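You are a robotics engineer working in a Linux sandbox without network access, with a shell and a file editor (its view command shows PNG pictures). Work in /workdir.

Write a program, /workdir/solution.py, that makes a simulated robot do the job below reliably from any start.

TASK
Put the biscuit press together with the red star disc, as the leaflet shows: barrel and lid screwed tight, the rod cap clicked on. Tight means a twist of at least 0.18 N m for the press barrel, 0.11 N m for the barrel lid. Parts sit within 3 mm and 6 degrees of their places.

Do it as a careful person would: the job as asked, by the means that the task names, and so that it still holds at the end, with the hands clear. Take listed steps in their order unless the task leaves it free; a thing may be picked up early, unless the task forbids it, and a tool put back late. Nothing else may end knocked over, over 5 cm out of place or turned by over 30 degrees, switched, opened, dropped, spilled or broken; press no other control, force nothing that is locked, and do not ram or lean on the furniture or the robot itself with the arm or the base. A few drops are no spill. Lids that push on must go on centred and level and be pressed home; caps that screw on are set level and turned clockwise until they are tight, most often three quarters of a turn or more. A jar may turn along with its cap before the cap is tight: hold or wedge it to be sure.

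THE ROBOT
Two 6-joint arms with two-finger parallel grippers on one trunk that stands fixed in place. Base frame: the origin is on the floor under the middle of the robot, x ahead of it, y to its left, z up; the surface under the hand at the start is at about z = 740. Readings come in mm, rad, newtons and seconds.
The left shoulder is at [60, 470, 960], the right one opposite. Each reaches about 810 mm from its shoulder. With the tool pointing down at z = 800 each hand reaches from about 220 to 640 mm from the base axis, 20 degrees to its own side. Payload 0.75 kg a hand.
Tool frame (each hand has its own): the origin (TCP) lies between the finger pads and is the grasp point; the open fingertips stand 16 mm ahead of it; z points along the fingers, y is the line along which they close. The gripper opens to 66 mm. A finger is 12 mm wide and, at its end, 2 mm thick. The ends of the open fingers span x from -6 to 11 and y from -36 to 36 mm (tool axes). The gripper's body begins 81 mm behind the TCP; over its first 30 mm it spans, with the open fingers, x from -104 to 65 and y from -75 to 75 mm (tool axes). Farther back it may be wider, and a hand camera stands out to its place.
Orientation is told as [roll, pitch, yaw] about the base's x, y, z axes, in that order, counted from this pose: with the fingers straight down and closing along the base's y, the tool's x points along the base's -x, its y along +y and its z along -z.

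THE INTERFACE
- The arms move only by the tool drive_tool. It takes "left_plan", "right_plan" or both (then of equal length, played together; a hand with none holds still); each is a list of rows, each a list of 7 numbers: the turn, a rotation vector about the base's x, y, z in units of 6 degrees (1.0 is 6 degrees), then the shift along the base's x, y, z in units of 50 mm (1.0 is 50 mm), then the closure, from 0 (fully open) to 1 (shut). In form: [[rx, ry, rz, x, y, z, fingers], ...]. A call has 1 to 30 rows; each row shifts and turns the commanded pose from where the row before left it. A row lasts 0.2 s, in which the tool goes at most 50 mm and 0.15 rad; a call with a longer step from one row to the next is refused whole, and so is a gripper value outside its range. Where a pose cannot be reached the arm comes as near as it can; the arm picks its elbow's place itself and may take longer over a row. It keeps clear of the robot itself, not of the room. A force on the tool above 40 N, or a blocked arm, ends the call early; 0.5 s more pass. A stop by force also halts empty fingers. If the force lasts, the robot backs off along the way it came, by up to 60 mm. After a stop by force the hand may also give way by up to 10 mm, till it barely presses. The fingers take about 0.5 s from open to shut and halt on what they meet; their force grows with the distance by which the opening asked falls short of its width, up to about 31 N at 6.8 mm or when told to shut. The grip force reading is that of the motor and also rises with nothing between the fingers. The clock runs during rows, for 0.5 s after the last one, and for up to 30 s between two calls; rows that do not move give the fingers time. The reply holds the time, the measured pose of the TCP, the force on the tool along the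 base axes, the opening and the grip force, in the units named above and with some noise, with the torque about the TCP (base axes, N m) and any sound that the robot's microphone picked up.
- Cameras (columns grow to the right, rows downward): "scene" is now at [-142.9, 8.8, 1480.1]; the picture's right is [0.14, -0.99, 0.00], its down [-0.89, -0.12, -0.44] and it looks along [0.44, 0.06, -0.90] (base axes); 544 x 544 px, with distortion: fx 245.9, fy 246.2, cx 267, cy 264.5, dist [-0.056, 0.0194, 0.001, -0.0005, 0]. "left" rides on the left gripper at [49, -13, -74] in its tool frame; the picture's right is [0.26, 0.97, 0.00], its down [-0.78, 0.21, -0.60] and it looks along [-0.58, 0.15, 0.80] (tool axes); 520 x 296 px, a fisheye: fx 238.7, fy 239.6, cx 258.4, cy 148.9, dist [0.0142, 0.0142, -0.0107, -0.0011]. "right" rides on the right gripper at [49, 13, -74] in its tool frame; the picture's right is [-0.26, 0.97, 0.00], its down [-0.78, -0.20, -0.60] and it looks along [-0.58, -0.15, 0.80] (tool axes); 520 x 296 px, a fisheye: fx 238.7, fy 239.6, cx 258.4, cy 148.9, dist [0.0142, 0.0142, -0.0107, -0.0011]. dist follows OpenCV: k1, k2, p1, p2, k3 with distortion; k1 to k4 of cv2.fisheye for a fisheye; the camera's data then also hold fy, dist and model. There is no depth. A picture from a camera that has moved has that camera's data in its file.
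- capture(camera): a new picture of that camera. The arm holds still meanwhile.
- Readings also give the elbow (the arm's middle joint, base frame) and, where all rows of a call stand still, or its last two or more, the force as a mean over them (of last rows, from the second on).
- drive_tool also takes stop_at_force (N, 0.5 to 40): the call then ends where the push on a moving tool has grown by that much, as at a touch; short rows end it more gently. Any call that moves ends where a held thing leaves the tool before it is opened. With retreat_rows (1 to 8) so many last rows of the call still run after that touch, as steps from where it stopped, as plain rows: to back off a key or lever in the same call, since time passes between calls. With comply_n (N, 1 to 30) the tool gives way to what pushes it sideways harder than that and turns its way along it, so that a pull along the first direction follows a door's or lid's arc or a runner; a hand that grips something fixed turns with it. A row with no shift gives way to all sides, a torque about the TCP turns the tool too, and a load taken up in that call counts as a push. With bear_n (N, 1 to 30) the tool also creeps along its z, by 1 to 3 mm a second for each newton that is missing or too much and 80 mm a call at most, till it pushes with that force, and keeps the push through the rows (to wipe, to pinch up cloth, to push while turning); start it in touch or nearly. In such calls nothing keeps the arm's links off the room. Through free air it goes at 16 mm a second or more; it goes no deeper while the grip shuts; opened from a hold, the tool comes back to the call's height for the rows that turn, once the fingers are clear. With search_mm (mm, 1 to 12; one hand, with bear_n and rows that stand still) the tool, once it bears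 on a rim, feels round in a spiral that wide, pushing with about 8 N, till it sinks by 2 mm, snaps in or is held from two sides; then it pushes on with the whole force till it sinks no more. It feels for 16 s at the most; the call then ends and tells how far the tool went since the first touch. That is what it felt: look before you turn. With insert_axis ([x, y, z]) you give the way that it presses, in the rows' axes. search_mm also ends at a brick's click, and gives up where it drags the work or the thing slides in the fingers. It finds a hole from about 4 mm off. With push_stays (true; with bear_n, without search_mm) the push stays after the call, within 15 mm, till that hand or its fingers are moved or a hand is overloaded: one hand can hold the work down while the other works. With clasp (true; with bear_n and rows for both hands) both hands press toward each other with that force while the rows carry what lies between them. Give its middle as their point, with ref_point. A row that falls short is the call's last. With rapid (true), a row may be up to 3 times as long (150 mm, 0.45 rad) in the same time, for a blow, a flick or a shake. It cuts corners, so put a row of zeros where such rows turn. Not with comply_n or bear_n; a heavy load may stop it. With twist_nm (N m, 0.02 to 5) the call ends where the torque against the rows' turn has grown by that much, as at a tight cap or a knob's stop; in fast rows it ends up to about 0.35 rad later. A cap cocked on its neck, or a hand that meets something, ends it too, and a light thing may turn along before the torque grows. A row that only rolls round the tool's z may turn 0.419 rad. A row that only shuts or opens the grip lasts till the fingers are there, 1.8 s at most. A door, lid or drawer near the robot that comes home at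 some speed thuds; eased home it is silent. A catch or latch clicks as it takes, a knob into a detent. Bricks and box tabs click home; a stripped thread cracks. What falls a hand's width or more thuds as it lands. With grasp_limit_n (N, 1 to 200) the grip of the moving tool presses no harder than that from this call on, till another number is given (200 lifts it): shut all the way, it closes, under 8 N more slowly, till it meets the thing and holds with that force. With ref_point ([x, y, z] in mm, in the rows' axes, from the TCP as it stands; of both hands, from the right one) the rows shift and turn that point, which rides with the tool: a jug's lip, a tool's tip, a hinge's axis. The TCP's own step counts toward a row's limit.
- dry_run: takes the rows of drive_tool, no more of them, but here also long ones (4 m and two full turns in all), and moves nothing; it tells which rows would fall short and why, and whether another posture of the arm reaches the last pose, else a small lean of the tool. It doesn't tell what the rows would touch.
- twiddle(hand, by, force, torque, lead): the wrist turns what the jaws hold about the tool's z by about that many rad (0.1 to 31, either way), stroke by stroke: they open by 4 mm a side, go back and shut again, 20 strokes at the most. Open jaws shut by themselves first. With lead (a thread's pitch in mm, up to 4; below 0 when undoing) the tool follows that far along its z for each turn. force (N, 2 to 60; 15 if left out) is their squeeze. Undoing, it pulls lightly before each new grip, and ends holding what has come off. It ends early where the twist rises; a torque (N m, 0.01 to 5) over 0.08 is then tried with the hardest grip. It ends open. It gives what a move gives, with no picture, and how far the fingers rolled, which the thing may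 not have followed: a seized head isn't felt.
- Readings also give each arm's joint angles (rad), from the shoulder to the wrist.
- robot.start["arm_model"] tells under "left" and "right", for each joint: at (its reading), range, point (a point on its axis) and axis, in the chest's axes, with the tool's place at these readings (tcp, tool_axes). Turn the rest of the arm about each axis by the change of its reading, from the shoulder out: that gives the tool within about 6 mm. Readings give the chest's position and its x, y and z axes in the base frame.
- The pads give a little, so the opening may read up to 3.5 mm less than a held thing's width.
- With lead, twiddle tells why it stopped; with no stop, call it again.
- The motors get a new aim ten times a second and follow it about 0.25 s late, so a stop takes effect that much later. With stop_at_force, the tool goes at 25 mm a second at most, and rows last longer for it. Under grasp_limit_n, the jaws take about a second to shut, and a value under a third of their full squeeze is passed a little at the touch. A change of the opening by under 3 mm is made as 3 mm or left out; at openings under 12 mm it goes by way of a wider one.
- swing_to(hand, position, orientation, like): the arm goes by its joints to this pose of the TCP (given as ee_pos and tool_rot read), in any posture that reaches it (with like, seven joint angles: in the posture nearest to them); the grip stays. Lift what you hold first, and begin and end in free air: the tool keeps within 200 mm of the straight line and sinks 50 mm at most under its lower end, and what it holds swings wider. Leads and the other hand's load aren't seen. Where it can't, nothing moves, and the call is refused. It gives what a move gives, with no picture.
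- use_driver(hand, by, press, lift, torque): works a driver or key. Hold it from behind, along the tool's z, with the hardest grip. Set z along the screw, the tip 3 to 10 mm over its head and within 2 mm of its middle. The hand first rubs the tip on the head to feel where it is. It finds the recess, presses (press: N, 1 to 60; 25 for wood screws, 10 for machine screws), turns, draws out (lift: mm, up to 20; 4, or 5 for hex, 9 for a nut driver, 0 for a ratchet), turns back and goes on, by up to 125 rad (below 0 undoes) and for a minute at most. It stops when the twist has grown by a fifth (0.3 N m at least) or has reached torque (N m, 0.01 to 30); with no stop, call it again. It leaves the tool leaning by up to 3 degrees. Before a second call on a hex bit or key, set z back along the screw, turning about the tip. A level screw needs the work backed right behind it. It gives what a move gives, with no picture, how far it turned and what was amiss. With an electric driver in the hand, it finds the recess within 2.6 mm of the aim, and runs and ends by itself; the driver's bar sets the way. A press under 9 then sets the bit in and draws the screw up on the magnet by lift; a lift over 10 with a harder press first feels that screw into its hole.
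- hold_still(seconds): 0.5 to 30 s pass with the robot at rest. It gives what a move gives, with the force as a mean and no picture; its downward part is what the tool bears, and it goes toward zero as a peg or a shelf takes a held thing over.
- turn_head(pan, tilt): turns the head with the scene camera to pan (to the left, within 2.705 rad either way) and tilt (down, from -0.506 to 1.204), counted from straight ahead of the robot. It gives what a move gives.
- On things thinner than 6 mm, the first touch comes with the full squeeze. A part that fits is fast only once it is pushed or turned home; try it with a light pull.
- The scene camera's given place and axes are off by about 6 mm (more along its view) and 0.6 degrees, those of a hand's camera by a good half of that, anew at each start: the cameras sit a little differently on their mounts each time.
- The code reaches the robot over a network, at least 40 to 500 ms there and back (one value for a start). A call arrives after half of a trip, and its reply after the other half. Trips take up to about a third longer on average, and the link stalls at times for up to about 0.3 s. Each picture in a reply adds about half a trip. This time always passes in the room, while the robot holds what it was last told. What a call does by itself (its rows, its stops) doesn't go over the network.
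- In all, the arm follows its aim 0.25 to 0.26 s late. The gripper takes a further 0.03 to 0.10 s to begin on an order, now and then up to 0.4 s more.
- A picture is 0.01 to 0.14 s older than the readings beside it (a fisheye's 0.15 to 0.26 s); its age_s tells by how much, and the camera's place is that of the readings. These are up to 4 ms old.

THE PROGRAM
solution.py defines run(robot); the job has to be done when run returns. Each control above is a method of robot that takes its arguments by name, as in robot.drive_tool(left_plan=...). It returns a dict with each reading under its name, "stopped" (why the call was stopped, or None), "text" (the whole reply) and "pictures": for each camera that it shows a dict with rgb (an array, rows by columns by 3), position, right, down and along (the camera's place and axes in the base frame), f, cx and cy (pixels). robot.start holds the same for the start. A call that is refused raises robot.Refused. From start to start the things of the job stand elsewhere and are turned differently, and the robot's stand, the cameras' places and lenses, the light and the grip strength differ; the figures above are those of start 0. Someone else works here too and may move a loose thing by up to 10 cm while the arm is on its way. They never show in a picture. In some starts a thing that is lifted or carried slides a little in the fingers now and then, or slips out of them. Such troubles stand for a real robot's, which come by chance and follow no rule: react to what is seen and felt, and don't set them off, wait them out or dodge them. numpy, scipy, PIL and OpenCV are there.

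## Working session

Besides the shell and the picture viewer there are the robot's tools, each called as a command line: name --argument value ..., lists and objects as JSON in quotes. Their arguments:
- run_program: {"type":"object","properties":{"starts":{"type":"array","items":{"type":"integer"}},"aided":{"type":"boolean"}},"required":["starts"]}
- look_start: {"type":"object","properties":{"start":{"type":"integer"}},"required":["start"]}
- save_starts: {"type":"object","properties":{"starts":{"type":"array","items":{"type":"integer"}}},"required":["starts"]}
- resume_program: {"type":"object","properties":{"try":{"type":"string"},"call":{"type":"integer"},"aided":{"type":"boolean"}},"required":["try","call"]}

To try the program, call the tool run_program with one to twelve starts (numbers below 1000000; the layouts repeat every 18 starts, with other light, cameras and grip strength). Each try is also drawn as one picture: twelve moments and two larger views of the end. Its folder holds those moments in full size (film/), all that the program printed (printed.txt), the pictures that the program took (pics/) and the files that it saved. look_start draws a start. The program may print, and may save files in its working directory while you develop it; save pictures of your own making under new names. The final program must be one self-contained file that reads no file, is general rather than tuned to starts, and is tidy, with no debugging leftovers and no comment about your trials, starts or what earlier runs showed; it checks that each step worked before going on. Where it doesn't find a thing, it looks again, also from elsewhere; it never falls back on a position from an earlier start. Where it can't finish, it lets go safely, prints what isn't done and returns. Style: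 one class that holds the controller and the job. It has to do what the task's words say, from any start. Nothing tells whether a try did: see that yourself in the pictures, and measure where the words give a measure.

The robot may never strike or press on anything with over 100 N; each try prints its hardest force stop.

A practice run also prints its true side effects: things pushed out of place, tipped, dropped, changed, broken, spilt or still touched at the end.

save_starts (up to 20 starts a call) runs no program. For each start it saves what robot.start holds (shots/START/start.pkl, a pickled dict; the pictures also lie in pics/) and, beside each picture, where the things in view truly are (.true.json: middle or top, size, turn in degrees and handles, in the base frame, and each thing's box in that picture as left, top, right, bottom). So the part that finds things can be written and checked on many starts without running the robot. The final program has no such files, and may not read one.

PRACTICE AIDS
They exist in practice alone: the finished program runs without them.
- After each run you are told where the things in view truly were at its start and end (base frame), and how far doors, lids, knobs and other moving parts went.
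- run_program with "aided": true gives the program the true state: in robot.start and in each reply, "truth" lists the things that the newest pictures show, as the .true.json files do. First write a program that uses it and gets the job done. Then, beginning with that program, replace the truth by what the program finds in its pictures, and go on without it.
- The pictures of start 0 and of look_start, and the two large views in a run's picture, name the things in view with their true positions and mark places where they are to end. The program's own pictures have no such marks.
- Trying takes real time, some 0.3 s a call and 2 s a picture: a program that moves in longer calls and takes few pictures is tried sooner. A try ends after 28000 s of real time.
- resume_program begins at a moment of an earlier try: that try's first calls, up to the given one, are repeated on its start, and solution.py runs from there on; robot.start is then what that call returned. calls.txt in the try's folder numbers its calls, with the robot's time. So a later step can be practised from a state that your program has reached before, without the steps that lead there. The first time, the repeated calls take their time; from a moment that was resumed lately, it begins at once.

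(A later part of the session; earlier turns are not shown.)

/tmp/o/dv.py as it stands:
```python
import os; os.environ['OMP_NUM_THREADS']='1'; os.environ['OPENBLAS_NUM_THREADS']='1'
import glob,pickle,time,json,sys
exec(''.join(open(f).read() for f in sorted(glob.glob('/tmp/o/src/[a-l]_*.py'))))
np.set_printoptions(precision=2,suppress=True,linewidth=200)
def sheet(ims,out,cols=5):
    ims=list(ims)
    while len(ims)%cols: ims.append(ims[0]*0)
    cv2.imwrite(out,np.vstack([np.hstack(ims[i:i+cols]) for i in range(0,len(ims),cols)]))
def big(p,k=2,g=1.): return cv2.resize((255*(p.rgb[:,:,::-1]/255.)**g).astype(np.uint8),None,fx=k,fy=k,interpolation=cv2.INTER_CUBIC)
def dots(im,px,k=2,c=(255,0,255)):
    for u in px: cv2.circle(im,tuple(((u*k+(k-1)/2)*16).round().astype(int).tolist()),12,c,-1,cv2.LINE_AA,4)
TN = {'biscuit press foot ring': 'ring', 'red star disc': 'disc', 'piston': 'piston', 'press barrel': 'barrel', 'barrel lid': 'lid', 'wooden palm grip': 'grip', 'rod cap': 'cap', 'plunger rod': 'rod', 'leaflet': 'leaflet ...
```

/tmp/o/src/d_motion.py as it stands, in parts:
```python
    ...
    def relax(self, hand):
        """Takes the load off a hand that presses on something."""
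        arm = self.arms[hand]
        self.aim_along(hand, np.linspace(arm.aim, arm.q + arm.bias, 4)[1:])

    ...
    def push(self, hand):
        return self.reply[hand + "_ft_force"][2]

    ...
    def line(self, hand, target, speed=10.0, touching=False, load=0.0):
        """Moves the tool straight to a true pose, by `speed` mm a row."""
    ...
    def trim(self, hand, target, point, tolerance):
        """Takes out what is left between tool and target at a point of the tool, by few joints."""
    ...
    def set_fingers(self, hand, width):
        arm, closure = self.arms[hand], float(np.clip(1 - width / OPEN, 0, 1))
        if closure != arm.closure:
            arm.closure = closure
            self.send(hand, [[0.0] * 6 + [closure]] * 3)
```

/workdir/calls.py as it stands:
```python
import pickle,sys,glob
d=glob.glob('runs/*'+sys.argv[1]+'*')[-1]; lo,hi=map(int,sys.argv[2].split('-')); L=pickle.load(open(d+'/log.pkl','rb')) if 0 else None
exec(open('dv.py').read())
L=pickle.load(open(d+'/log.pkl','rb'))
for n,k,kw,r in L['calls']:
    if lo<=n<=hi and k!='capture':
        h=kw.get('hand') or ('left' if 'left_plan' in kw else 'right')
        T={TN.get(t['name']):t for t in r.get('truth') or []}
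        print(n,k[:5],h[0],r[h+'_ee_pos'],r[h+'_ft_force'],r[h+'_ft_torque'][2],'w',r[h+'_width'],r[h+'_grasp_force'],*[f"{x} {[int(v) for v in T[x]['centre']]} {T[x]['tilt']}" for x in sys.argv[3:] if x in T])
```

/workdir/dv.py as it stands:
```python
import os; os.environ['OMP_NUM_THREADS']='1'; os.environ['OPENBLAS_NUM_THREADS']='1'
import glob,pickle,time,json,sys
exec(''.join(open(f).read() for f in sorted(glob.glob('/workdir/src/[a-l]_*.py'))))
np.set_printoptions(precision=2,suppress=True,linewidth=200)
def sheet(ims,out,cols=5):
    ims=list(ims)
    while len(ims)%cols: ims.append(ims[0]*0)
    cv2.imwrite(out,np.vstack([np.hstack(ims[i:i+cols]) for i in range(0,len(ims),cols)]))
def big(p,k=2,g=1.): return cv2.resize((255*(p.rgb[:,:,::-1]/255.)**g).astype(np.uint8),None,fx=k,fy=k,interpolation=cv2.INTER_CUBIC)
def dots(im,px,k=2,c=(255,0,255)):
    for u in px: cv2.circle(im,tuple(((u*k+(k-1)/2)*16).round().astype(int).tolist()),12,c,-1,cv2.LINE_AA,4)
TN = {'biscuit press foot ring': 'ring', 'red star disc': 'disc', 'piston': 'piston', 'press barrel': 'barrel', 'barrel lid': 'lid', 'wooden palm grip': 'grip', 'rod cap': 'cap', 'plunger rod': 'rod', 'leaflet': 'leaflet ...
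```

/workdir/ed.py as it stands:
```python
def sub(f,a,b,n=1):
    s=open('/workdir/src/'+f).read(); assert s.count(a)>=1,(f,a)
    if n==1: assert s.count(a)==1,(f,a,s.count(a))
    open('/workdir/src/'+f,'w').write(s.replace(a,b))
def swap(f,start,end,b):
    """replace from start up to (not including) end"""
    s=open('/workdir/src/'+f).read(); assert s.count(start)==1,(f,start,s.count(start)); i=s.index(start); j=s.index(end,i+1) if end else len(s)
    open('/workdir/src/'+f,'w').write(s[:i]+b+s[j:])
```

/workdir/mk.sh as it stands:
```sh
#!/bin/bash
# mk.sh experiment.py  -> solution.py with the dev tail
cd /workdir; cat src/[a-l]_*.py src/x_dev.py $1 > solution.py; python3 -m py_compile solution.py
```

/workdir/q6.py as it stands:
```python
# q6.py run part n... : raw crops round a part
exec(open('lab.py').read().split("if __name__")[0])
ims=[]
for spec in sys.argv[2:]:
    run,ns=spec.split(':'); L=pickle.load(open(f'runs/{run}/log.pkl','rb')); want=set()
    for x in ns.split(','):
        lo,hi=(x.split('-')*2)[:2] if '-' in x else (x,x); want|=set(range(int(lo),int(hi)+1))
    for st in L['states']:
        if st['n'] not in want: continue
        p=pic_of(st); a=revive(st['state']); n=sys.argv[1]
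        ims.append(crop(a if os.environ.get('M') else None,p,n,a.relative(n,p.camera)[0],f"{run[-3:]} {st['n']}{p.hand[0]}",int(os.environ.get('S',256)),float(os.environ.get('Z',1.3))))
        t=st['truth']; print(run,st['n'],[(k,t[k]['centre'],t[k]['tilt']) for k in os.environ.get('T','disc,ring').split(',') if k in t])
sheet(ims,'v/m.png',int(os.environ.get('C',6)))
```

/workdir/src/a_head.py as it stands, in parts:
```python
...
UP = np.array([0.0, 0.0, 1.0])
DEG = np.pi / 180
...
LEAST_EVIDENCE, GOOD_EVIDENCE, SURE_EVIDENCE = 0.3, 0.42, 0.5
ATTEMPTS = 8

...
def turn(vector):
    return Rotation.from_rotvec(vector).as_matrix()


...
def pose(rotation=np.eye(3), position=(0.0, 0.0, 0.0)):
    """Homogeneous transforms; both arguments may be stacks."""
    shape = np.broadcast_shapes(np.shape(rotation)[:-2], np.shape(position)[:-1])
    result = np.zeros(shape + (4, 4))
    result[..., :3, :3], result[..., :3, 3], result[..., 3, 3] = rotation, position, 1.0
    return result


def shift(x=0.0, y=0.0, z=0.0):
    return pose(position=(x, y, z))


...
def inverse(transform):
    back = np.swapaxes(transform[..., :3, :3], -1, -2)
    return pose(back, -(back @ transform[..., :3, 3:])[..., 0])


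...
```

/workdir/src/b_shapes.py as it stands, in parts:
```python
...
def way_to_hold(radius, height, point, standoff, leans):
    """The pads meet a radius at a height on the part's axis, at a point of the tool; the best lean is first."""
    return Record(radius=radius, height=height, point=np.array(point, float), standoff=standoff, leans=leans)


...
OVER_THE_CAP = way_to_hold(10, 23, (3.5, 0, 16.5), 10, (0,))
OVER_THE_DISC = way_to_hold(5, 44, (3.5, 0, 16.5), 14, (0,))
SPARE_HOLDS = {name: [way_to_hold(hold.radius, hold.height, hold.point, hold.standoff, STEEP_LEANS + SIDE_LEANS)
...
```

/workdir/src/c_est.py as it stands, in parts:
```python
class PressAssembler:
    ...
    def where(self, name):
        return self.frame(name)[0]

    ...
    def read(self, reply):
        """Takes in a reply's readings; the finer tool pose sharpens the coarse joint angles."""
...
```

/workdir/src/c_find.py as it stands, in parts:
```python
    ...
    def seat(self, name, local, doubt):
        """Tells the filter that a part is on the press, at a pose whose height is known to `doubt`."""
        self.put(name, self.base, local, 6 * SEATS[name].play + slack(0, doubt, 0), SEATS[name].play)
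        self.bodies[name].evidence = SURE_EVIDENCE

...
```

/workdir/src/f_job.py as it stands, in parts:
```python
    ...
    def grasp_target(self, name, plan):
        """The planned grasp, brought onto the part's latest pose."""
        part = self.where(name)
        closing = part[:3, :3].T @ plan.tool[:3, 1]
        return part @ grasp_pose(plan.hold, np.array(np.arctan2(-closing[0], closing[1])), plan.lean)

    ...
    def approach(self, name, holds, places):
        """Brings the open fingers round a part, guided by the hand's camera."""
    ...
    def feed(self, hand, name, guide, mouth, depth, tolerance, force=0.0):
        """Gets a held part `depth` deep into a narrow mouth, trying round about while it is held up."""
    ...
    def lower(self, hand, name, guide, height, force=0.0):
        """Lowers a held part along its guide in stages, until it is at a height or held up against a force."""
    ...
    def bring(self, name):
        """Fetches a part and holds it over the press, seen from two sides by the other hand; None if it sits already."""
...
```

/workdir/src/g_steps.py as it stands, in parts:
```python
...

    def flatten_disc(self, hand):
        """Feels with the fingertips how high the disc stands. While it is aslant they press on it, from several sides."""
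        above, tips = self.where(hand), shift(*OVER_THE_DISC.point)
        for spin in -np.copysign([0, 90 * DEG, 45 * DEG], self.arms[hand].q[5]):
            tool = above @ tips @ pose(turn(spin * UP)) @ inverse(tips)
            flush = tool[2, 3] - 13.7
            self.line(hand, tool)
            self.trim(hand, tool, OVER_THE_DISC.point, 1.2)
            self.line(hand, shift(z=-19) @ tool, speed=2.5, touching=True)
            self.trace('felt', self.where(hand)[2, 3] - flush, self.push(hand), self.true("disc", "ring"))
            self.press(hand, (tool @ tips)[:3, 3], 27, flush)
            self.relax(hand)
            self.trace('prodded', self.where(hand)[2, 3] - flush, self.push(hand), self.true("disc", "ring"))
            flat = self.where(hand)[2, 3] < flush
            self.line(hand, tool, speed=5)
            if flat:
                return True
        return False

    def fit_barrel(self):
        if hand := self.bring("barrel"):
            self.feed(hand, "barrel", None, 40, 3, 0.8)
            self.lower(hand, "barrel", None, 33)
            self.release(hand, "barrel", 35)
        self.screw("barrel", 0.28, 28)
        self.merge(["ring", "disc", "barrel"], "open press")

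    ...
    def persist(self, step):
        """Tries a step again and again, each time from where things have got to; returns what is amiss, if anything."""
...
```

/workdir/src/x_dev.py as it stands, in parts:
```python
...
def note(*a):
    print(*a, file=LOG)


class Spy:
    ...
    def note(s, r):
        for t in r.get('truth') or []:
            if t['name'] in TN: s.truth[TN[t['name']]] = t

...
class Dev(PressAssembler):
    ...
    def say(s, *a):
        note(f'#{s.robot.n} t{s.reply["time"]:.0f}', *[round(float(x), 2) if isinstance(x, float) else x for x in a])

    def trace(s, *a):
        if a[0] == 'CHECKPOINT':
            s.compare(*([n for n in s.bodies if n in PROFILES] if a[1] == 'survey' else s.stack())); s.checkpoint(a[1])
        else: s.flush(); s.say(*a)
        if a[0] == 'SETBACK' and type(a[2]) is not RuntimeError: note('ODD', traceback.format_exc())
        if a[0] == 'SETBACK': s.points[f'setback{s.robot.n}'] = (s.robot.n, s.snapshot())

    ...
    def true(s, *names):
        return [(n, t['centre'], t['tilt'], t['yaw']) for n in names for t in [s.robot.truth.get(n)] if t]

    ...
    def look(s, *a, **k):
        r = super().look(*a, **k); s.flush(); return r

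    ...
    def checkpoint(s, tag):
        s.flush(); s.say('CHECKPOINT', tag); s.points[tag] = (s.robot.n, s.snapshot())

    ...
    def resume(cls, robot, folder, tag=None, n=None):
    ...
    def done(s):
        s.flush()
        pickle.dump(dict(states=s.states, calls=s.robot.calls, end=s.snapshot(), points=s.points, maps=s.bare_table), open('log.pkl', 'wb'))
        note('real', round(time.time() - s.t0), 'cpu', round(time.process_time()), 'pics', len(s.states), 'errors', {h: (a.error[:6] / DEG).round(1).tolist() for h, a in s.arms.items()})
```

```bash
cd /workdir; sed -n 28,48p runs/019_start63/log.txt | cut -c1-190; grep -n -A8 'def fit_disc' old/src_019/g_steps.py; for r in runs/019_start* runs/020_start*; do echo -n "$r "; grep 'sank disc' $r/log.txt | cut -c1-200 | sed "s/'//g" | tail -1; done
```

```text
#13 t47 site [310.  -6. 740.] [17.4 15.1  1.1]
#13 t47 plan disc left cost 0.4 lean 0 h 5.2 w 66.0 [-0.9  0.3  2.1 -0.   0.8 -1.7]
#13 t47 plan disc left cost 0.4 lean 0 h 5.2 w 66.0 [-0.9  0.3  2.1 -0.   0.8 -1.7]
#16 t60 l disc 0.69/135 d0.9,6.9 s8
#18 t62 l disc 0.61/168 d0.9,2.2 s3
#19 t62 grip disc at [-0.3 -0.5  0.1] axis [ -0.    0.7 -57.3]
#20 t64    width 43.2 33.0
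#21 t67 l disc 0.63/189 d0.4,1.4 s2
#22 t67 l disc 0.60/142 d1.6,3.1 s8
#33 t101 r ring 0.47/409 d10.2,1.0 s2 | disc 0.50/46 d4.7,1.9 s2
#34 t101 l ring 0.48/462 d3.6,0.5 s5 | disc 0.57/141 d1.8,5.0 s43
#34 t101 miss [-3.3  1.6 15.8] 2.43
#38 t108 r ring 0.51/363 d0.7,0.6 s32 | disc 0.57/45 d2.0,2.0 s4
#39 t108 l ring 0.47/495 d1.6,0.7 s6 | disc 0.64/143 d1.4,2.7 s22
#39 t108 miss [-0.2 -0.7  1.3] 0.92
#40 t111 sank disc 40 [-0.1 -1.5 37.4] [1.3, -1.5, 6.5] [('disc', [335.0, 6.0, 782.0], 3, 165.0), ('ring', [335.0, 8.0, 760.0], 0, 156.0)]
#44 t117 l ring 0.63/517 d3.2,0.5 s19 | disc 0.26/141 d0.0,0.0 s0
#44 t117 confirm disc 20 [[ 0.  -0.   1. ]
 [ 2.5 -0.5 27.8]]
#44 t117 SETBACK fit_disc the disc doesn't sit right
#44 t117 plan disc left cost 0.8 lean 0 h 5.2 w 66.0 [-1.   0.8  1.1 -0.   1.2 -0.8]
24:    def fit_disc(self):
25-        if hand := self.bring("disc"):
26-            self.feed(hand, "disc", None, 40, 1.2, 0.8)
27-            self.release(hand, "disc", 20)
28-        self.seat("disc", 20, 0.3)
29-
30-    def fit_barrel(self):
31-        if hand := self.bring("barrel"):
32-            self.feed(hand, "barrel", None, 40, 3, 0.8)
runs/019_start54 #67 t148 sank disc 40 [-0.2  0.5 38.1] [-0.7, 0.8, 0.8] [(disc, [306.0, 34.0, 782.0], 3, -105.0), (ring, [305.0, 33.0, 760.0], 0, 135.0)]
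runs/019_start55 #65 t139 sank disc 40 [-1.7  0.3 38.4] [0.5, -0.2, 3.2] [(disc, [313.0, 8.0, 783.0], 2, -120.0), (ring, [314.0, 7.0, 760.0], 0, -72.0)]
runs/019_start56 #64 t138 sank disc 40 [ 1.   1.7 35.1] [-3.0, 3.8, 0.9] [(disc, [352.0, 1.0, 780.0], 1, -149.0), (ring, [352.0, 0.0, 760.0], 0, 86.0)]
runs/019_start57 #60 t153 sank disc 40 [-0.2  0.8 37.9] [-1.1, 3.4, 1.4] [(disc, [301.0, -2.0, 782.0], 1, -103.0), (ring, [302.0, -3.0, 760.0], 0, 3.0)]
runs/019_start58 #92 t204 sank disc 40 [-0.9 -0.9 37.6] [-1.8, 3.0, 6.6] [(disc, [310.0, -3.0, 782.0], 179, -108.0), (ring, [311.0, -3.0, 760.0], 0, -159.0)]
runs/019_start60 #41 t102 sank disc 40 [-0.7  1.1 37. ] [-2.3, 4.7, 0.0] [(disc, [312.0, -10.0, 781.0], 1, -120.0), (ring, [313.0, -10.0, 760.0], 0, -34.0)]
runs/019_start61 #67 t156 sank disc 40 [-0.4  0.3 36.8] [-0.4, 1.9, 1.6] [(disc, [313.0, 2.0, 780.0], 1, -105.0), (ring, [314.0, 1.0, 760.0], 0, -60.0)]
runs/019_start62 #72 t182 sank disc 40 [-1.5  0.4 37.3] [-2.0, 3.0, 0.8] [(disc, [308.0, 2.0, 781.0], 1, -103.0), (ring, [309.0, 1.0, 760.0], 0, -39.0)]
runs/019_start63 #40 t111 sank disc 40 [-0.1 -1.5 37.4] [1.3, -1.5, 6.5] [(disc, [335.0, 6.0, 782.0], 3, 165.0), (ring, [335.0, 8.0, 760.0], 0, 156.0)]
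runs/019_start67 #70 t185 sank disc 40 [ 0.8 -0.2 36.8] [-1.2, 3.2, -0.1] [(disc, [307.0, 3.0, 781.0], 2, -105.0), (ring, [308.0, 3.0, 760.0], 0, -119.0)]
runs/019_start68 #67 t165 sank disc 40 [-0.7 -0.2 35.9] [-1.7, 2.7, 2.0] [(disc, [313.0, 1.0, 781.0], 2, -113.0), (ring, [313.0, 0.0, 760.0], 0, 106.0)]
runs/019_start70 #60 t129 sank disc 40 [-0.8 -0.3 38.6] [-1.0, 1.4, 1.6] [(disc, [308.0, 4.0, 783.0], 2, -105.0), (ring, [309.0, 3.0, 760.0], 0, 69.0)]
runs/020_start74 #88 t192 sank disc 40 [-0.1  1.5 37. ] [-1.8, 3.8, 1.1] [(disc, [362.0, 1.0, 781.0], 2, -119.0), (ring, [363.0, 0.0, 760.0], 0, 87.0)]
runs/020_start76 #67 t169 sank disc 40 [-0.8  0.2 37.8] [-0.7, 1.5, -0.1] [(disc, [305.0, -2.0, 782.0], 1, -120.0), (ring, [305.0, -3.0, 760.0], 0, -174.0)]
runs/020_start77 #91 t229 sank disc 40 [-1.3  1.1 38.5] [0.9, -1.5, 4.2] [(disc, [317.0, -3.0, 783.0], 2, -120.0), (ring, [318.0, -4.0, 760.0], 0, -149.0)]
runs/020_start78 #75 t165 sank disc 40 [ 0.8  0.9 38.1] [-0.3, -0.4, 1.2] [(disc, [306.0, 8.0, 782.0], 1, -105.0), (ring, [307.0, 7.0, 760.0], 0, 26.0)]
runs/020_start80 #66 t149 sank disc 40 [-1.   0.1 38.1] [-2.7, 4.1, 1.3] [(disc, [311.0, 3.0, 782.0], 1, -102.0), (ring, [311.0, 3.0, 760.0], 0, -55.0)]
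runs/020_start82 #71 t160 sank disc 40 [-0.  -0.4 37.8] [-1.9, 3.4, 0.0] [(disc, [305.0, -7.0, 782.0], 1, -116.0), (ring, [305.0, -7.0, 760.0], 0, 168.0)]
runs/020_start83 #66 t157 sank disc 40 [ 0.7  0.  38.3] [0.0, -0.5, 1.0] [(disc, [310.0, -9.0, 783.0], 1, -105.0), (ring, [310.0, -8.0, 760.0], 0, -13.0)]
runs/020_start84 #64 t146 sank disc 40 [ 0.6 -0.2 38.1] [-0.7, 0.7, 0.9] [(disc, [306.0, 15.0, 783.0], 2, -117.0), (ring, [307.0, 15.0, 760.0], 0, 12.0)]
runs/020_start85 #93 t269 sank disc 40 [ 2.2 -0.4 38.4] [-1.2, 2.4, 1.1] [(disc, [308.0, 3.0, 782.0], 1, 165.0), (ring, [308.0, 1.0, 760.0], 0, -147.0)]
runs/020_start86 #74 t194 sank disc 40 [-1.2  0.3 37.9] [-0.6, 2.0, 2.0] [(disc, [312.0, 2.0, 782.0], 2, -113.0), (ring, [313.0, 2.0, 760.0], 0, 136.0)]
runs/020_start87 #66 t163 sank disc 40 [-1.3  0.8 37.5] [-1.7, 4.3, -0.4] [(disc, [312.0, -3.0, 782.0], 1, -106.0), (ring, [313.0, -4.0, 760.0], 0, -45.0)]
runs/020_start89 #95 t198 sank disc 40 [-0.3  0.2 37.6] [-0.3, 0.3, 2.8] [(disc, [307.0, 2.0, 781.0], 2, -104.0), (ring, [308.0, 1.0, 760.0], 0, 91.0)]
```

```bash
cd /workdir; cat > /tmp/ed2.py <<'EOF'
exec(open('/workdir/ed.py').read())
sub('b_shapes.py','OVER_THE_DISC = way_to_hold(5, 44','OVER_THE_DISC = way_to_hold(5, 49')
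swap('g_steps.py','    def flatten_disc(self','    def fit_barrel(self):','''    def flatten_disc(self, hand):
        """Feels with the fingertips whether the disc lies flat. One that is wedged aslant gives at its very edge."""
        above, tips = self.where(hand), shift(*OVER_THE_DISC.point)

        def poke(spin, width, depth):
            tool = above @ tips @ pose(turn(spin * UP)) @ inverse(tips)
            self.set_fingers(hand, width)
            self.line(hand, tool)
            self.trim(hand, tool, OVER_THE_DISC.point, 0.8)
            self.line(hand, shift(z=-depth) @ tool, speed=2.5, touching=True)
            sunk = tool[2, 3] - self.where(hand)[2, 3]
            self.trace('poked', spin / DEG, width, 49 - sunk, self.push(hand), self.true("disc", "ring"))
            self.relax(hand)
            self.line(hand, tool, speed=5)
            return sunk

        if poke(0, 30, 24) > 18.7:
            return True
        for spin in -np.copysign(np.arange(6) * 30 * DEG, self.arms[hand].q[5]):
            poke(spin, 38, 19)
        return False

''')
EOF
python3 /tmp/ed2.py; sed -i 's/^ATTEMPTS = 8/ATTEMPTS = 8/' src/a_head.py; cat > e8.py <<'EOF'


def run(robot):
    global ATTEMPTS
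    ATTEMPTS = 2
    a = Dev.resume(robot, '020_start87', n=113)
    try:
        a.persist(a.fit_disc); a.checkpoint('fit_disc')
    except Exception:
        note(traceback.format_exc()); print('CRASH')
    a.done()
EOF
./mk.sh e8.py
```

```text
(no output)
```

resume_program --try "020_start87" --call 113 --aided true

```text
start 87: the program ran to its end; ended at 475 s after 104 calls; force stops 0; side effects: none; picture: runs/022_start87/film.png
truly, at the start (base frame, mm): biscuit press foot ring middle [400.0, 8.0, 760.0], turned -15.0 degrees; red star disc middle [343.0, 195.0, 760.0], turned -91.0 degrees; piston middle [491.0, 310.0, 764.0], turned -25.0 degrees; plunger rod middle [455.0, -305.0, 827.0], turned -90.0 degrees; wooden palm grip middle [323.0, -180.0, 760.0], turned 61.0 degrees; press barrel middle [502.0, 203.0, 773.0], turned -114.0 degrees; barrel lid middle [496.0, -121.0, 754.0], turned -15.0 degrees; rod cap middle [412.0, -339.0, 756.0], turned -68.0 degrees; yellow round disc middle [341.0, 130.0, 760.0], turned -91.0 degrees; parts board middle [400.0, -250.0, 759.0], turned -90.0 degrees; blue flower disc middle [344.0, 260.0, 760.0], turned -91.0 degrees; parts board middle [403.0, 193.0, 748.0], turned -91.0 degrees; leaflet middle [660.0, -30.0, 873.0], turned -90.0 degrees
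truly, at the end (base frame, mm): biscuit press foot ring middle [321.0, 12.0, 760.0], turned -45.0 degrees; red star disc middle [320.0, 12.0, 770.0], turned -106.0 degrees; piston middle [491.0, 310.0, 764.0], turned -25.0 degrees; plunger rod middle [455.0, -305.0, 827.0], turned -90.0 degrees; wooden palm grip middle [323.0, -180.0, 760.0], turned 61.0 degrees; press barrel middle [502.0, 203.0, 773.0], turned -114.0 degrees; barrel lid middle [496.0, -121.0, 754.0], turned -15.0 degrees; rod cap middle [412.0, -339.0, 756.0], turned -68.0 degrees; yellow round disc middle [341.0, 130.0, 760.0], turned -91.0 degrees; parts board middle [403.0, 193.0, 748.0], turned -91.0 degrees; blue flower disc middle [344.0, 260.0, 760.0], turned -91.0 degrees; parts board middle [400.0, -250.0, 759.0], turned -90.0 degrees; leaflet middle [660.0, -30.0, 873.0], turned -90.0 degrees
```

```bash
cd /workdir; cut -c1-200 runs/022_start87/log.txt | sed "s/'//g" | head -60
```

```text
#113 t262 plan ring right cost 0.0 lean 0 h 49 w 30 [ 1.1  0.7  1.1  0.   1.3 -0.3]
#117 t269 r ring 0.70/436 d0.2,0.2 s0
#121 t275 r ring 0.60/574 d0.7,0.3 s2
#124 t279 r ring 0.61/494 d0.3,0.2 s1
#125 t279 red 0.93855643
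#127 t285 poked 0.0 30 37.19 16.9 [(disc, [312.0, -5.0, 770.0], 22, -106.0), (ring, [314.0, -4.0, 760.0], 0, -46.0)]
#132 t295 poked 0.0 38 37.17 11.1 [(disc, [313.0, -4.0, 770.0], 22, -106.0), (ring, [314.0, -4.0, 760.0], 0, -46.0)]
#140 t312 poked 30.0 38 36.02 8.1 [(disc, [313.0, -4.0, 770.0], 22, -107.0), (ring, [315.0, -3.0, 760.0], 0, -46.0)]
#145 t324 poked 60.0 38 34.88 12.8 [(disc, [313.0, -3.0, 770.0], 22, -106.0), (ring, [315.0, -2.0, 760.0], 0, -46.0)]
#150 t336 poked 90.0 38 38.3 16.6 [(disc, [314.0, -2.0, 770.0], 22, -106.0), (ring, [315.0, -1.0, 760.0], 0, -46.0)]
#155 t347 poked 120.0 38 37.42 18.2 [(disc, [314.0, -2.0, 770.0], 22, -106.0), (ring, [315.0, -1.0, 760.0], 0, -46.0)]
#160 t359 poked 150.0 38 38.53 13.6 [(disc, [314.0, -1.0, 770.0], 22, -106.0), (ring, [316.0, -1.0, 760.0], 0, -46.0)]
#165 t369 SETBACK fit_disc the disc doesnt lie flat in the ring
#165 t369 plan ring right cost 0.0 lean 0 h 49 w 30 [1.1 0.7 1.2 0.  1.2 2.3]
#168 t374 r ring 0.67/462 d5.2,0.4 s8
#171 t378 r ring 0.66/535 d0.6,1.4 s4
#175 t384 r ring 0.65/503 d0.4,1.3 s2
#176 t384 red 0.88989735
#183 t399 poked 0.0 30 39.5 22.8 [(disc, [316.0, 4.0, 770.0], 22, -106.0), (ring, [318.0, 4.0, 760.0], 0, -46.0)]
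#189 t411 poked -0.0 38 38.41 16.1 [(disc, [317.0, 5.0, 770.0], 22, -107.0), (ring, [318.0, 6.0, 760.0], 0, -46.0)]
#194 t422 poked -30.0 38 39.0 18.7 [(disc, [317.0, 6.0, 770.0], 22, -107.0), (ring, [319.0, 6.0, 760.0], 0, -46.0)]
#198 t432 poked -60.0 38 31.13 2.9 [(disc, [318.0, 6.0, 770.0], 22, -107.0), (ring, [319.0, 7.0, 760.0], 0, -46.0)]
#202 t442 poked -90.0 38 35.89 9.9 [(disc, [318.0, 8.0, 770.0], 22, -106.0), (ring, [320.0, 8.0, 760.0], 0, -46.0)]
#206 t451 poked -120.0 38 38.61 15.3 [(disc, [319.0, 10.0, 770.0], 22, -106.0), (ring, [320.0, 10.0, 760.0], 0, -45.0)]
#212 t464 poked -150.0 38 38.54 15.4 [(disc, [320.0, 12.0, 770.0], 22, -106.0), (ring, [321.0, 12.0, 760.0], 0, -45.0)]
#217 t474 SETBACK fit_disc the disc doesnt lie flat in the ring
#217 t474 CHECKPOINT fit_disc
real 283 cpu 3 pics 8 errors {left: [-0.3, 0.8, -0.9, 2.0, 2.4, -0.0], right: [1.0, 0.4, -0.8, -0.3, -0.0, 3.1]}
```

```bash
cd /workdir; cat > e8.py <<'EOF'


def run(robot):
    global ATTEMPTS
    ATTEMPTS = 2
    a = Dev.resume(robot, '020_start87', n=113)
    try:
        a.seat("disc", shift(z=20), 0.3)
        hand = a.bring("barrel")
        a.checkpoint('brought')
        a.feed(hand, "barrel", None, 40, 3, 0.8, 20)
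        a.say(a.true('disc', 'barrel'))
        a.lower(hand, "barrel", None, 33)
        a.say(a.true('disc', 'barrel'))
    except Exception:
        note(traceback.format_exc()); print('CRASH')
    a.done()
EOF
./mk.sh e8.py
```

```text
(no output)
```

resume_program --try "020_start87" --call 113 --aided true

```text
start 87: the program ran to its end; ended at 362 s after 36 calls; force stops 0; side effects: press barrel is still touched; picture: runs/023_start87/film.png
truly, at the start (base frame, mm): biscuit press foot ring middle [400.0, 8.0, 760.0], turned -15.0 degrees; red star disc middle [343.0, 195.0, 760.0], turned -91.0 degrees; piston middle [491.0, 310.0, 764.0], turned -25.0 degrees; plunger rod middle [455.0, -305.0, 827.0], turned -90.0 degrees; wooden palm grip middle [323.0, -180.0, 760.0], turned 61.0 degrees; press barrel middle [502.0, 203.0, 773.0], turned -114.0 degrees; barrel lid middle [496.0, -121.0, 754.0], turned -15.0 degrees; rod cap middle [412.0, -339.0, 756.0], turned -68.0 degrees; yellow round disc middle [341.0, 130.0, 760.0], turned -91.0 degrees; parts board middle [400.0, -250.0, 759.0], turned -90.0 degrees; blue flower disc middle [344.0, 260.0, 760.0], turned -91.0 degrees; parts board middle [403.0, 193.0, 748.0], turned -91.0 degrees; leaflet middle [660.0, -30.0, 873.0], turned -90.0 degrees
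truly, at the end (base frame, mm): biscuit press foot ring middle [312.0, -3.0, 760.0], turned -45.0 degrees; red star disc middle [311.0, -4.0, 770.0], turned -101.0 degrees; piston middle [491.0, 310.0, 764.0], turned -25.0 degrees; plunger rod middle [455.0, -305.0, 827.0], turned -90.0 degrees; wooden palm grip middle [323.0, -180.0, 760.0], turned 61.0 degrees; press barrel middle [313.0, 0.0, 827.0], turned 52.0 degrees; barrel lid middle [496.0, -121.0, 754.0], turned -15.0 degrees; rod cap middle [412.0, -339.0, 756.0], turned -68.0 degrees; yellow round disc middle [341.0, 130.0, 760.0], turned -91.0 degrees; parts board middle [403.0, 193.0, 748.0], turned -91.0 degrees; parts board middle [400.0, -250.0, 759.0], turned -90.0 degrees; blue flower disc middle [344.0, 260.0, 760.0], turned -91.0 degrees; leaflet middle [660.0, -30.0, 873.0], turned -90.0 degrees
```

```bash
cd /workdir; cut -c1-200 runs/023_start87/log.txt | sed "s/'//g" | tail -30; python3 calls.py 023_start87 150-400 disc barrel | tail -30
```

```text
#113 t262 plan barrel left cost 0.6 lean 60 h 64 w 66.0 [-0.3  0.7  1.4 -0.5  1.1  1.9]
#119 t289 l barrel 0.59/598 d1.8,1.6 s2
#121 t293 l barrel 0.56/639 d0.4,0.6 s1
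#123 t296 grip barrel at [-0.3 -0.1  0.6] axis [ 50.2  -0.3 -27.7]
#124 t297    width 50.3 25.7
#125 t300 l barrel 0.42/926 d0.3,0.5 s1
#126 t300 l barrel 0.44/949 d1.7,0.9 s4
#133 t327 r ring 0.49/449 d2.0,0.4 s1 | barrel 0.71/283 d3.5,0.4 s2
#137 t343 CHECKPOINT brought
#138 t343 r ring 0.69/353 d2.2,0.5 s2 | barrel 0.61/557 d2.8,0.4 s4
#139 t343 l ring 0.73/328 d2.9,1.1 s4 | disc 0.37/77 d2.8,5.5 s11 | barrel 0.40/920 d1.4,0.3 s136
#139 t343 miss [-4.8 -1.7 17.6] 0.59
#145 t355 r ring 0.70/341 d0.5,0.7 s4 | barrel 0.55/512 d0.8,0.6 s3
#146 t355 l ring 0.73/338 d1.8,0.7 s2 | disc 0.49/45 d0.7,3.8 s4 | barrel 0.39/922 d0.6,0.2 s5
#146 t355 miss [-0.3 -0.2  1.6] 0.25
#147 t358 sank barrel 40 [-0.8 -0.6 38.9] [-3.6, 3.6, 4.6] [(barrel, [312.0, -5.0, 829.0], 0, 47.0), (ring, [314.0, -4.0, 760.0], 0, -46.0)]
#148 t360 sank barrel 40 [-0.8 -0.6 38.6] [-1.2, 3.0, 6.5] [(barrel, [313.0, -5.0, 828.0], 1, 47.0), (ring, [314.0, -4.0, 760.0], 0, -46.0)]
#149 t362 pressed barrel 40 [-4.7  3.2 23.8] [-0.9, -1.2, 11.9] [(barrel, [313.0, 0.0, 827.0], 6, 52.0), (ring, [312.0, -3.0, 760.0], 0, -45.0)]
#149 t362 [(disc, [311.0, -4.0, 770.0], 22, -101.0), (barrel, [313.0, 0.0, 827.0], 6, 52.0)]
#149 t362 [(disc, [311.0, -4.0, 770.0], 22, -101.0), (barrel, [313.0, 0.0, 827.0], 6, 52.0)]
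real 169 cpu 13 pics 9 errors {left: [-0.4, 0.8, -1.0, 2.3, 2.5, 0.1], right: [1.0, 0.5, -0.8, -0.2, -0.1, 3.2]}
```

```bash
cd /workdir; S=420 C=3 Z=1.0 python3 q6.py ring 020_start87:76,77,83,96,139 019_start63:44 | cut -c1-150; python3 calls.py 023_start87 146-150 disc barrel
```

```text
020_start87 76 [('disc', [311.0, -4.0, 770.0], 22), ('ring', [312.0, -4.0, 760.0], 0)]
020_start87 77 [('disc', [311.0, -4.0, 770.0], 22), ('ring', [312.0, -4.0, 760.0], 0)]
020_start87 139 [('disc', [312.0, -5.0, 770.0], 22), ('ring', [314.0, -4.0, 760.0], 0)]
019_start63 44 [('disc', [338.0, 7.0, 770.0], 33), ('ring', [339.0, 9.0, 760.0], 0)]
147 drive l [325.1, -0.6, 848.2] [-3.6, 3.6, 4.6] 0.05 w 50.3 25.6 disc [313, -5, 769] 22 barrel [312, -5, 829] 0
148 drive l [325.8, -0.5, 847.8] [-1.2, 3.0, 6.5] -0.1 w 50.3 26.5 disc [313, -5, 769] 21 barrel [313, -5, 828] 1
149 drive l [323.3, 2.6, 833.1] [-0.9, -1.2, 11.9] -0.02 w 48.8 21.9 disc [311, -4, 770] 22 barrel [313, 0, 827] 6
```

View /workdir/v/m.png

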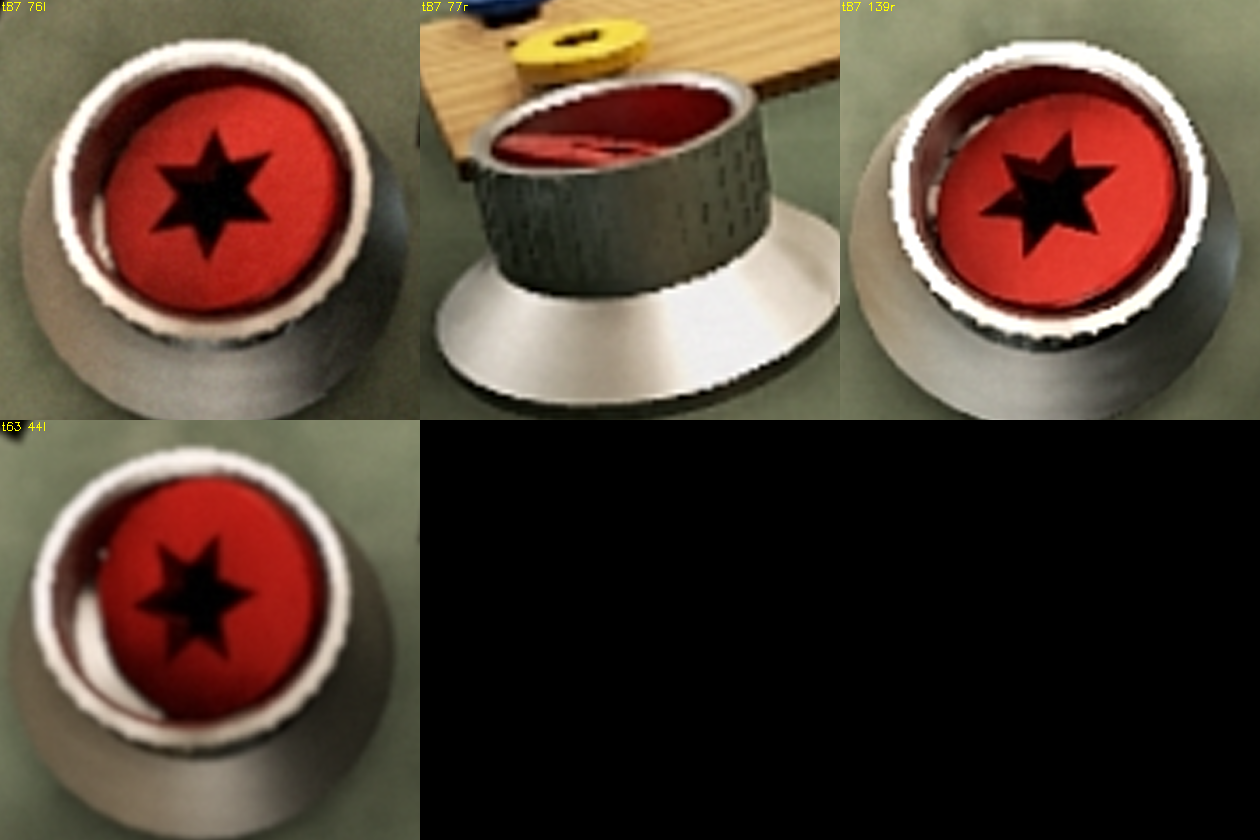

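```bash
cd /workdir; cat > e8.py <<'EOF'


def run(robot):
    a = Dev.resume(robot, '020_start87', n=113)
    try:
        a.seat("disc", shift(z=20), 0.3)
        hand = a.approach("ring", [OVER_THE_DISC], [])
        tips = shift(*OVER_THE_DISC.point)
        above = a.where(hand)
        def st(tag): a.say(tag, (inverse(a.where('ring')) @ a.where(hand) @ tips)[:3, 3], a.reply[hand + '_ft_force'], a.arms[hand].width, a.reply[hand + '_grasp_force'], a.true('disc', 'ring'))
        for spin in (0, 90, 45):
            a.look(hand, ['ring'])
            tool = a.grasp_target('ring', Record(tool=above @ pose(turn(spin * DEG * UP)), hold=OVER_THE_DISC, lean=0.0))
            a.set_fingers(hand, 0)
            a.line(hand, shift(z=-10) @ tool); a.trim(hand, shift(z=-10) @ tool, OVER_THE_DISC.point, 0.6); st('over')
            a.line(hand, shift(z=-23) @ tool, speed=2.5, touching=True); st('in')
            a.relax(hand); st('relaxed')
            a.set_fingers(hand, 12); st('spread')
            a.line(hand, shift(z=7) @ a.where(hand), speed=2); st('lifted')
            a.line(hand, shift(z=-25) @ tool, speed=2, touching=True); st('down')
            a.relax(hand); a.set_fingers(hand, 0); st('shut')
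            a.line(hand, tool, speed=4); st('up')
            a.set_fingers(hand, 30)
            if a.robot.truth['disc']['tilt'] < 3: break
    except Exception:
        note(traceback.format_exc()); print('CRASH')
    a.done()
EOF
./mk.sh e8.py
```

```text
(no output)
```

resume_program --try "020_start87" --call 113 --aided true

```text
start 87: the program ran to its end; ended at 361 s after 50 calls; force stops 1, the hardest at 40 N; side effects: none; picture: runs/024_start87/film.png
truly, at the start (base frame, mm): biscuit press foot ring middle [400.0, 8.0, 760.0], turned -15.0 degrees; red star disc middle [343.0, 195.0, 760.0], turned -91.0 degrees; piston middle [491.0, 310.0, 764.0], turned -25.0 degrees; plunger rod middle [455.0, -305.0, 827.0], turned -90.0 degrees; wooden palm grip middle [323.0, -180.0, 760.0], turned 61.0 degrees; press barrel middle [502.0, 203.0, 773.0], turned -114.0 degrees; barrel lid middle [496.0, -121.0, 754.0], turned -15.0 degrees; rod cap middle [412.0, -339.0, 756.0], turned -68.0 degrees; yellow round disc middle [341.0, 130.0, 760.0], turned -91.0 degrees; parts board middle [400.0, -250.0, 759.0], turned -90.0 degrees; blue flower disc middle [344.0, 260.0, 760.0], turned -91.0 degrees; parts board middle [403.0, 193.0, 748.0], turned -91.0 degrees; leaflet middle [660.0, -30.0, 873.0], turned -90.0 degrees
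truly, at the end (base frame, mm): biscuit press foot ring middle [313.0, -7.0, 760.0], turned -41.0 degrees; red star disc middle [314.0, -9.0, 769.0], turned -103.0 degrees; piston middle [491.0, 310.0, 764.0], turned -25.0 degrees; plunger rod middle [455.0, -305.0, 827.0], turned -90.0 degrees; wooden palm grip middle [323.0, -180.0, 760.0], turned 61.0 degrees; press barrel middle [502.0, 203.0, 773.0], turned -114.0 degrees; barrel lid middle [496.0, -121.0, 754.0], turned -15.0 degrees; rod cap middle [412.0, -339.0, 756.0], turned -68.0 degrees; yellow round disc middle [341.0, 130.0, 760.0], turned -91.0 degrees; parts board middle [403.0, 193.0, 748.0], turned -91.0 degrees; blue flower disc middle [344.0, 260.0, 760.0], turned -91.0 degrees; parts board middle [400.0, -250.0, 759.0], turned -90.0 degrees; leaflet middle [660.0, -30.0, 873.0], turned -90.0 degrees
```

```bash
cd /workdir; cut -c1-200 runs/024_start87/log.txt | sed "s/'//g; s/\.0,/,/g" | tail -40
```

```text
#113 t262 plan ring right cost 0.0 lean 0 h 49 w 30 [ 1.1  0.7  1.1  0.   1.3 -0.3]
#117 t269 r ring 0.69/433 d0.2,0.1 s0
#121 t275 r ring 0.60/578 d0.8,0.3 s2
#122 t275 r ring 0.56/505 d0.4,0.2 s1
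#123 t275 r ring 0.55/506 d0.1,0.2 s0
#126 t281 over [-0.2  0.4 38.5] [1.1, 2.3, 0.3] 0.0 20.3 [(disc, [312, -5, 770.0], 22, -106.0), (ring, [314, -4, 760.0], 0, -46.0)]
#127 t284 in [ 0.6  0.5 26.4] [-1.3, -3.4, 4.0] 0.0 20.1 [(disc, [312, -5, 770.0], 22, -106.0), (ring, [314, -4, 760.0], 0, -46.0)]
#128 t285 relaxed [ 0.5  0.5 26.2] [1.1, 1.2, -0.7] 0.0 20.2 [(disc, [312, -5, 770.0], 22, -106.0), (ring, [314, -4, 760.0], 0, -46.0)]
  #129 drive_tool STOPPED stopped in row 1 (right hand): the force on the tool passed its limit at 40 N (the readings are from after the stop); the commanded pose is now the measured one | time: 286.6
#129 t287 spread [ 1.4  1.  27.2] [1, 1.4, 1.8] 5.3 0.0 [(disc, [311, -5, 770.0], 22, -108.0), (ring, [312, -5, 760.0], 0, -48.0)]
#130 t289 lifted [ 2.1  2.  34.4] [-1.2, -1.6, -0.8] 8.1 0.1 [(disc, [312, -6, 776.0], 22, -105.0), (ring, [313, -5, 760.0], 0, -47.0)]
#131 t292 down [ 2.6  0.1 28.4] [-0.6, -4.6, 14.3] 8.8 0.0 [(disc, [311, -7, 770.0], 22, -106.0), (ring, [312, -7, 760.0], 0, -47.0)]
#133 t295 shut [ 2.9 -0.3 29. ] [0.1, 0.9, -0.1] 0.0 0.0 [(disc, [310, -7, 770.0], 22, -110.0), (ring, [312, -7, 760.0], 0, -48.0)]
#134 t298 up [-0.  -0.9 48.6] [0.4, 0.2, -0.5] 0.0 0.0 [(disc, [310, -7, 770.0], 22, -110.0), (ring, [312, -7, 760.0], 0, -48.0)]
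#136 t299 r ring 0.57/481 d2.6,0.2 s15
#140 t310 over [ 0.  -0.  40.2] [-0.2, 0.3, -1.1] 0.0 20.4 [(disc, [310, -7, 770.0], 22, -110.0), (ring, [312, -7, 760.0], 0, -48.0)]
#141 t312 in [ 0.8 -0.7 24.2] [-1.5, -3.1, 1.0] 0.0 20.5 [(disc, [310, -7, 770.0], 22, -110.0), (ring, [312, -7, 760.0], 0, -48.0)]
#142 t314 relaxed [ 0.7 -0.5 24.2] [1.1, 0.7, 0.0] 0.0 20.2 [(disc, [310, -7, 770.0], 22, -110.0), (ring, [312, -7, 760.0], 0, -48.0)]
#143 t320 spread [-0.3 -0.1 25.8] [0.5, 2.1, 1.0] 1.6 0.0 [(disc, [310, -6, 771.0], 19, -102.0), (ring, [311, -6, 761.0], 1, -42.0)]
#144 t322 lifted [ 0.2  0.  33.9] [1.7, 3, 0.0] 2.0 0.0 [(disc, [310, -6, 778.0], 18, -101.0), (ring, [311, -6, 760.0], 0, -41.0)]
#145 t325 down [-0.4  1.1 25.4] [-2.7, -3.5, 3.2] 2.1 0.1 [(disc, [310, -5, 770.0], 17, -101.0), (ring, [311, -5, 760.0], 0, -41.0)]
#147 t328 shut [-0.6  2.7 26.5] [-0.6, -1, 0.6] 0.0 20.4 [(disc, [311, -6, 771.0], 22, -97.0), (ring, [311, -6, 760.0], 0, -42.0)]
#148 t331 up [ 0.3  1.2 50. ] [0.2, 2.3, -0.1] 0.0 21.1 [(disc, [311, -8, 795.0], 25, -96.0), (ring, [311, -6, 760.0], 0, -42.0)]
#150 t332 r ring 0.63/488 d2.6,0.5 s3
#154 t341 over [ 0.2 -0.3 36.9] [-1.2, -2.1, -0.4] 0.0 20.7 [(disc, [311, -8, 770.0], 31, -109.0), (ring, [311, -6, 760.0], 0, -42.0)]
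#155 t344 in [ 0.7  0.5 25.7] [-2, -1.8, 1.7] 0.0 20.6 [(disc, [312, -8, 770.0], 31, -109.0), (ring, [311, -6, 760.0], 0, -42.0)]
#156 t345 relaxed [ 0.1  1.1 25.7] [-0.6, -0.8, -0.7] 0.0 20.9 [(disc, [312, -7, 770.0], 31, -107.0), (ring, [311, -5, 760.0], 0, -42.0)]
#157 t347 spread [-1.2  2.6 28.8] [-0.3, 1.8, 0.1] 11.8 0.0 [(disc, [314, -8, 770.0], 29, -104.0), (ring, [313, -6, 760.0], 0, -41.0)]
#158 t350 lifted [-1.   6.  39.5] [0.1, 0.1, -0.5] 12.0 0.0 [(disc, [314, -8, 770.0], 27, -105.0), (ring, [313, -6, 760.0], 0, -41.0)]
#159 t353 down [-0.9  3.2 28.1] [0.8, 3, 6.9] 11.6 0.0 [(disc, [314, -8, 770.0], 27, -105.0), (ring, [313, -6, 760.0], 0, -41.0)]
#161 t356 shut [-1.4  3.3 28.8] [0.7, 1.4, -0.9] 0.0 20.6 [(disc, [314, -9, 769.0], 30, -103.0), (ring, [313, -7, 760.0], 0, -41.0)]
#162 t359 up [ 0.2  1.5 51.2] [-1.1, -2.3, 0.3] 0.0 20.2 [(disc, [314, -9, 769.0], 30, -103.0), (ring, [313, -7, 760.0], 0, -41.0)]
real 139 cpu 2 pics 6 errors {left: [-0.4, 0.9, -1.1, 2, 2.4, -0.1], right: [1, 0.5, -0.8, -0.4, -0.1, 3.1]}
```

```bash
cd /workdir; cat > e8.py <<'EOF'


def run(robot):
    a = Dev.resume(robot, '020_start87', n=113)
    try:
        a.seat("disc", shift(z=20), 0.3)
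        hand = a.approach("ring", [OVER_THE_DISC], [])
        tips = shift(*OVER_THE_DISC.point)
        def st(tag): a.say(tag, (inverse(a.where('ring')) @ a.where(hand) @ tips)[:3, 3], a.reply[hand + '_ft_force'], a.reply[hand + '_ft_torque'][2], a.true('disc', 'ring'))
        for depth in (20, 21.5, 23):
            a.look(hand, ['ring'])
            tool = a.grasp_target('ring', Record(tool=a.where(hand), hold=OVER_THE_DISC, lean=0.0))
            a.set_fingers(hand, 0)
            a.line(hand, shift(z=-10) @ tool); a.trim(hand, shift(z=-10) @ tool, OVER_THE_DISC.point, 0.6); st('over')
            a.line(hand, shift(z=-depth) @ tool, speed=2.5); st('in')
            step = tips @ pose(turn(-np.copysign(40 * DEG, a.arms[hand].q[5]) * UP)) @ inverse(tips)
            for _ in range(4):
                tool = tool @ step
                a.line(hand, shift(z=-depth) @ tool); st('turned')
            a.line(hand, tool, speed=4); st('up')
            a.set_fingers(hand, 30)
            if a.robot.truth['disc']['tilt'] < 3: break
    except Exception:
        note(traceback.format_exc()); print('CRASH')
    a.done()
EOF
./mk.sh e8.py
```

```text
(no output)
```

resume_program --try "020_start87" --call 113 --aided true

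```text
start 87: the program ran to its end; ended at 363 s after 48 calls; force stops 0; side effects: none; picture: runs/025_start87/film.png
truly, at the start (base frame, mm): biscuit press foot ring middle [400.0, 8.0, 760.0], turned -15.0 degrees; red star disc middle [343.0, 195.0, 760.0], turned -91.0 degrees; piston middle [491.0, 310.0, 764.0], turned -25.0 degrees; plunger rod middle [455.0, -305.0, 827.0], turned -90.0 degrees; wooden palm grip middle [323.0, -180.0, 760.0], turned 61.0 degrees; press barrel middle [502.0, 203.0, 773.0], turned -114.0 degrees; barrel lid middle [496.0, -121.0, 754.0], turned -15.0 degrees; rod cap middle [412.0, -339.0, 756.0], turned -68.0 degrees; yellow round disc middle [341.0, 130.0, 760.0], turned -91.0 degrees; parts board middle [400.0, -250.0, 759.0], turned -90.0 degrees; blue flower disc middle [344.0, 260.0, 760.0], turned -91.0 degrees; parts board middle [403.0, 193.0, 748.0], turned -91.0 degrees; leaflet middle [660.0, -30.0, 873.0], turned -90.0 degrees
truly, at the end (base frame, mm): biscuit press foot ring middle [311.0, -5.0, 760.0], turned -46.0 degrees; red star disc middle [310.0, -5.0, 770.0], turned -106.0 degrees; piston middle [491.0, 310.0, 764.0], turned -25.0 degrees; plunger rod middle [455.0, -305.0, 827.0], turned -90.0 degrees; wooden palm grip middle [323.0, -180.0, 760.0], turned 61.0 degrees; press barrel middle [502.0, 203.0, 773.0], turned -114.0 degrees; barrel lid middle [496.0, -121.0, 754.0], turned -15.0 degrees; rod cap middle [412.0, -339.0, 756.0], turned -68.0 degrees; yellow round disc middle [341.0, 130.0, 760.0], turned -91.0 degrees; parts board middle [403.0, 193.0, 748.0], turned -91.0 degrees; parts board middle [400.0, -250.0, 759.0], turned -90.0 degrees; blue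 flower disc middle [344.0, 260.0, 760.0], turned -91.0 degrees; leaflet middle [660.0, -30.0, 873.0], turned -90.0 degrees
```

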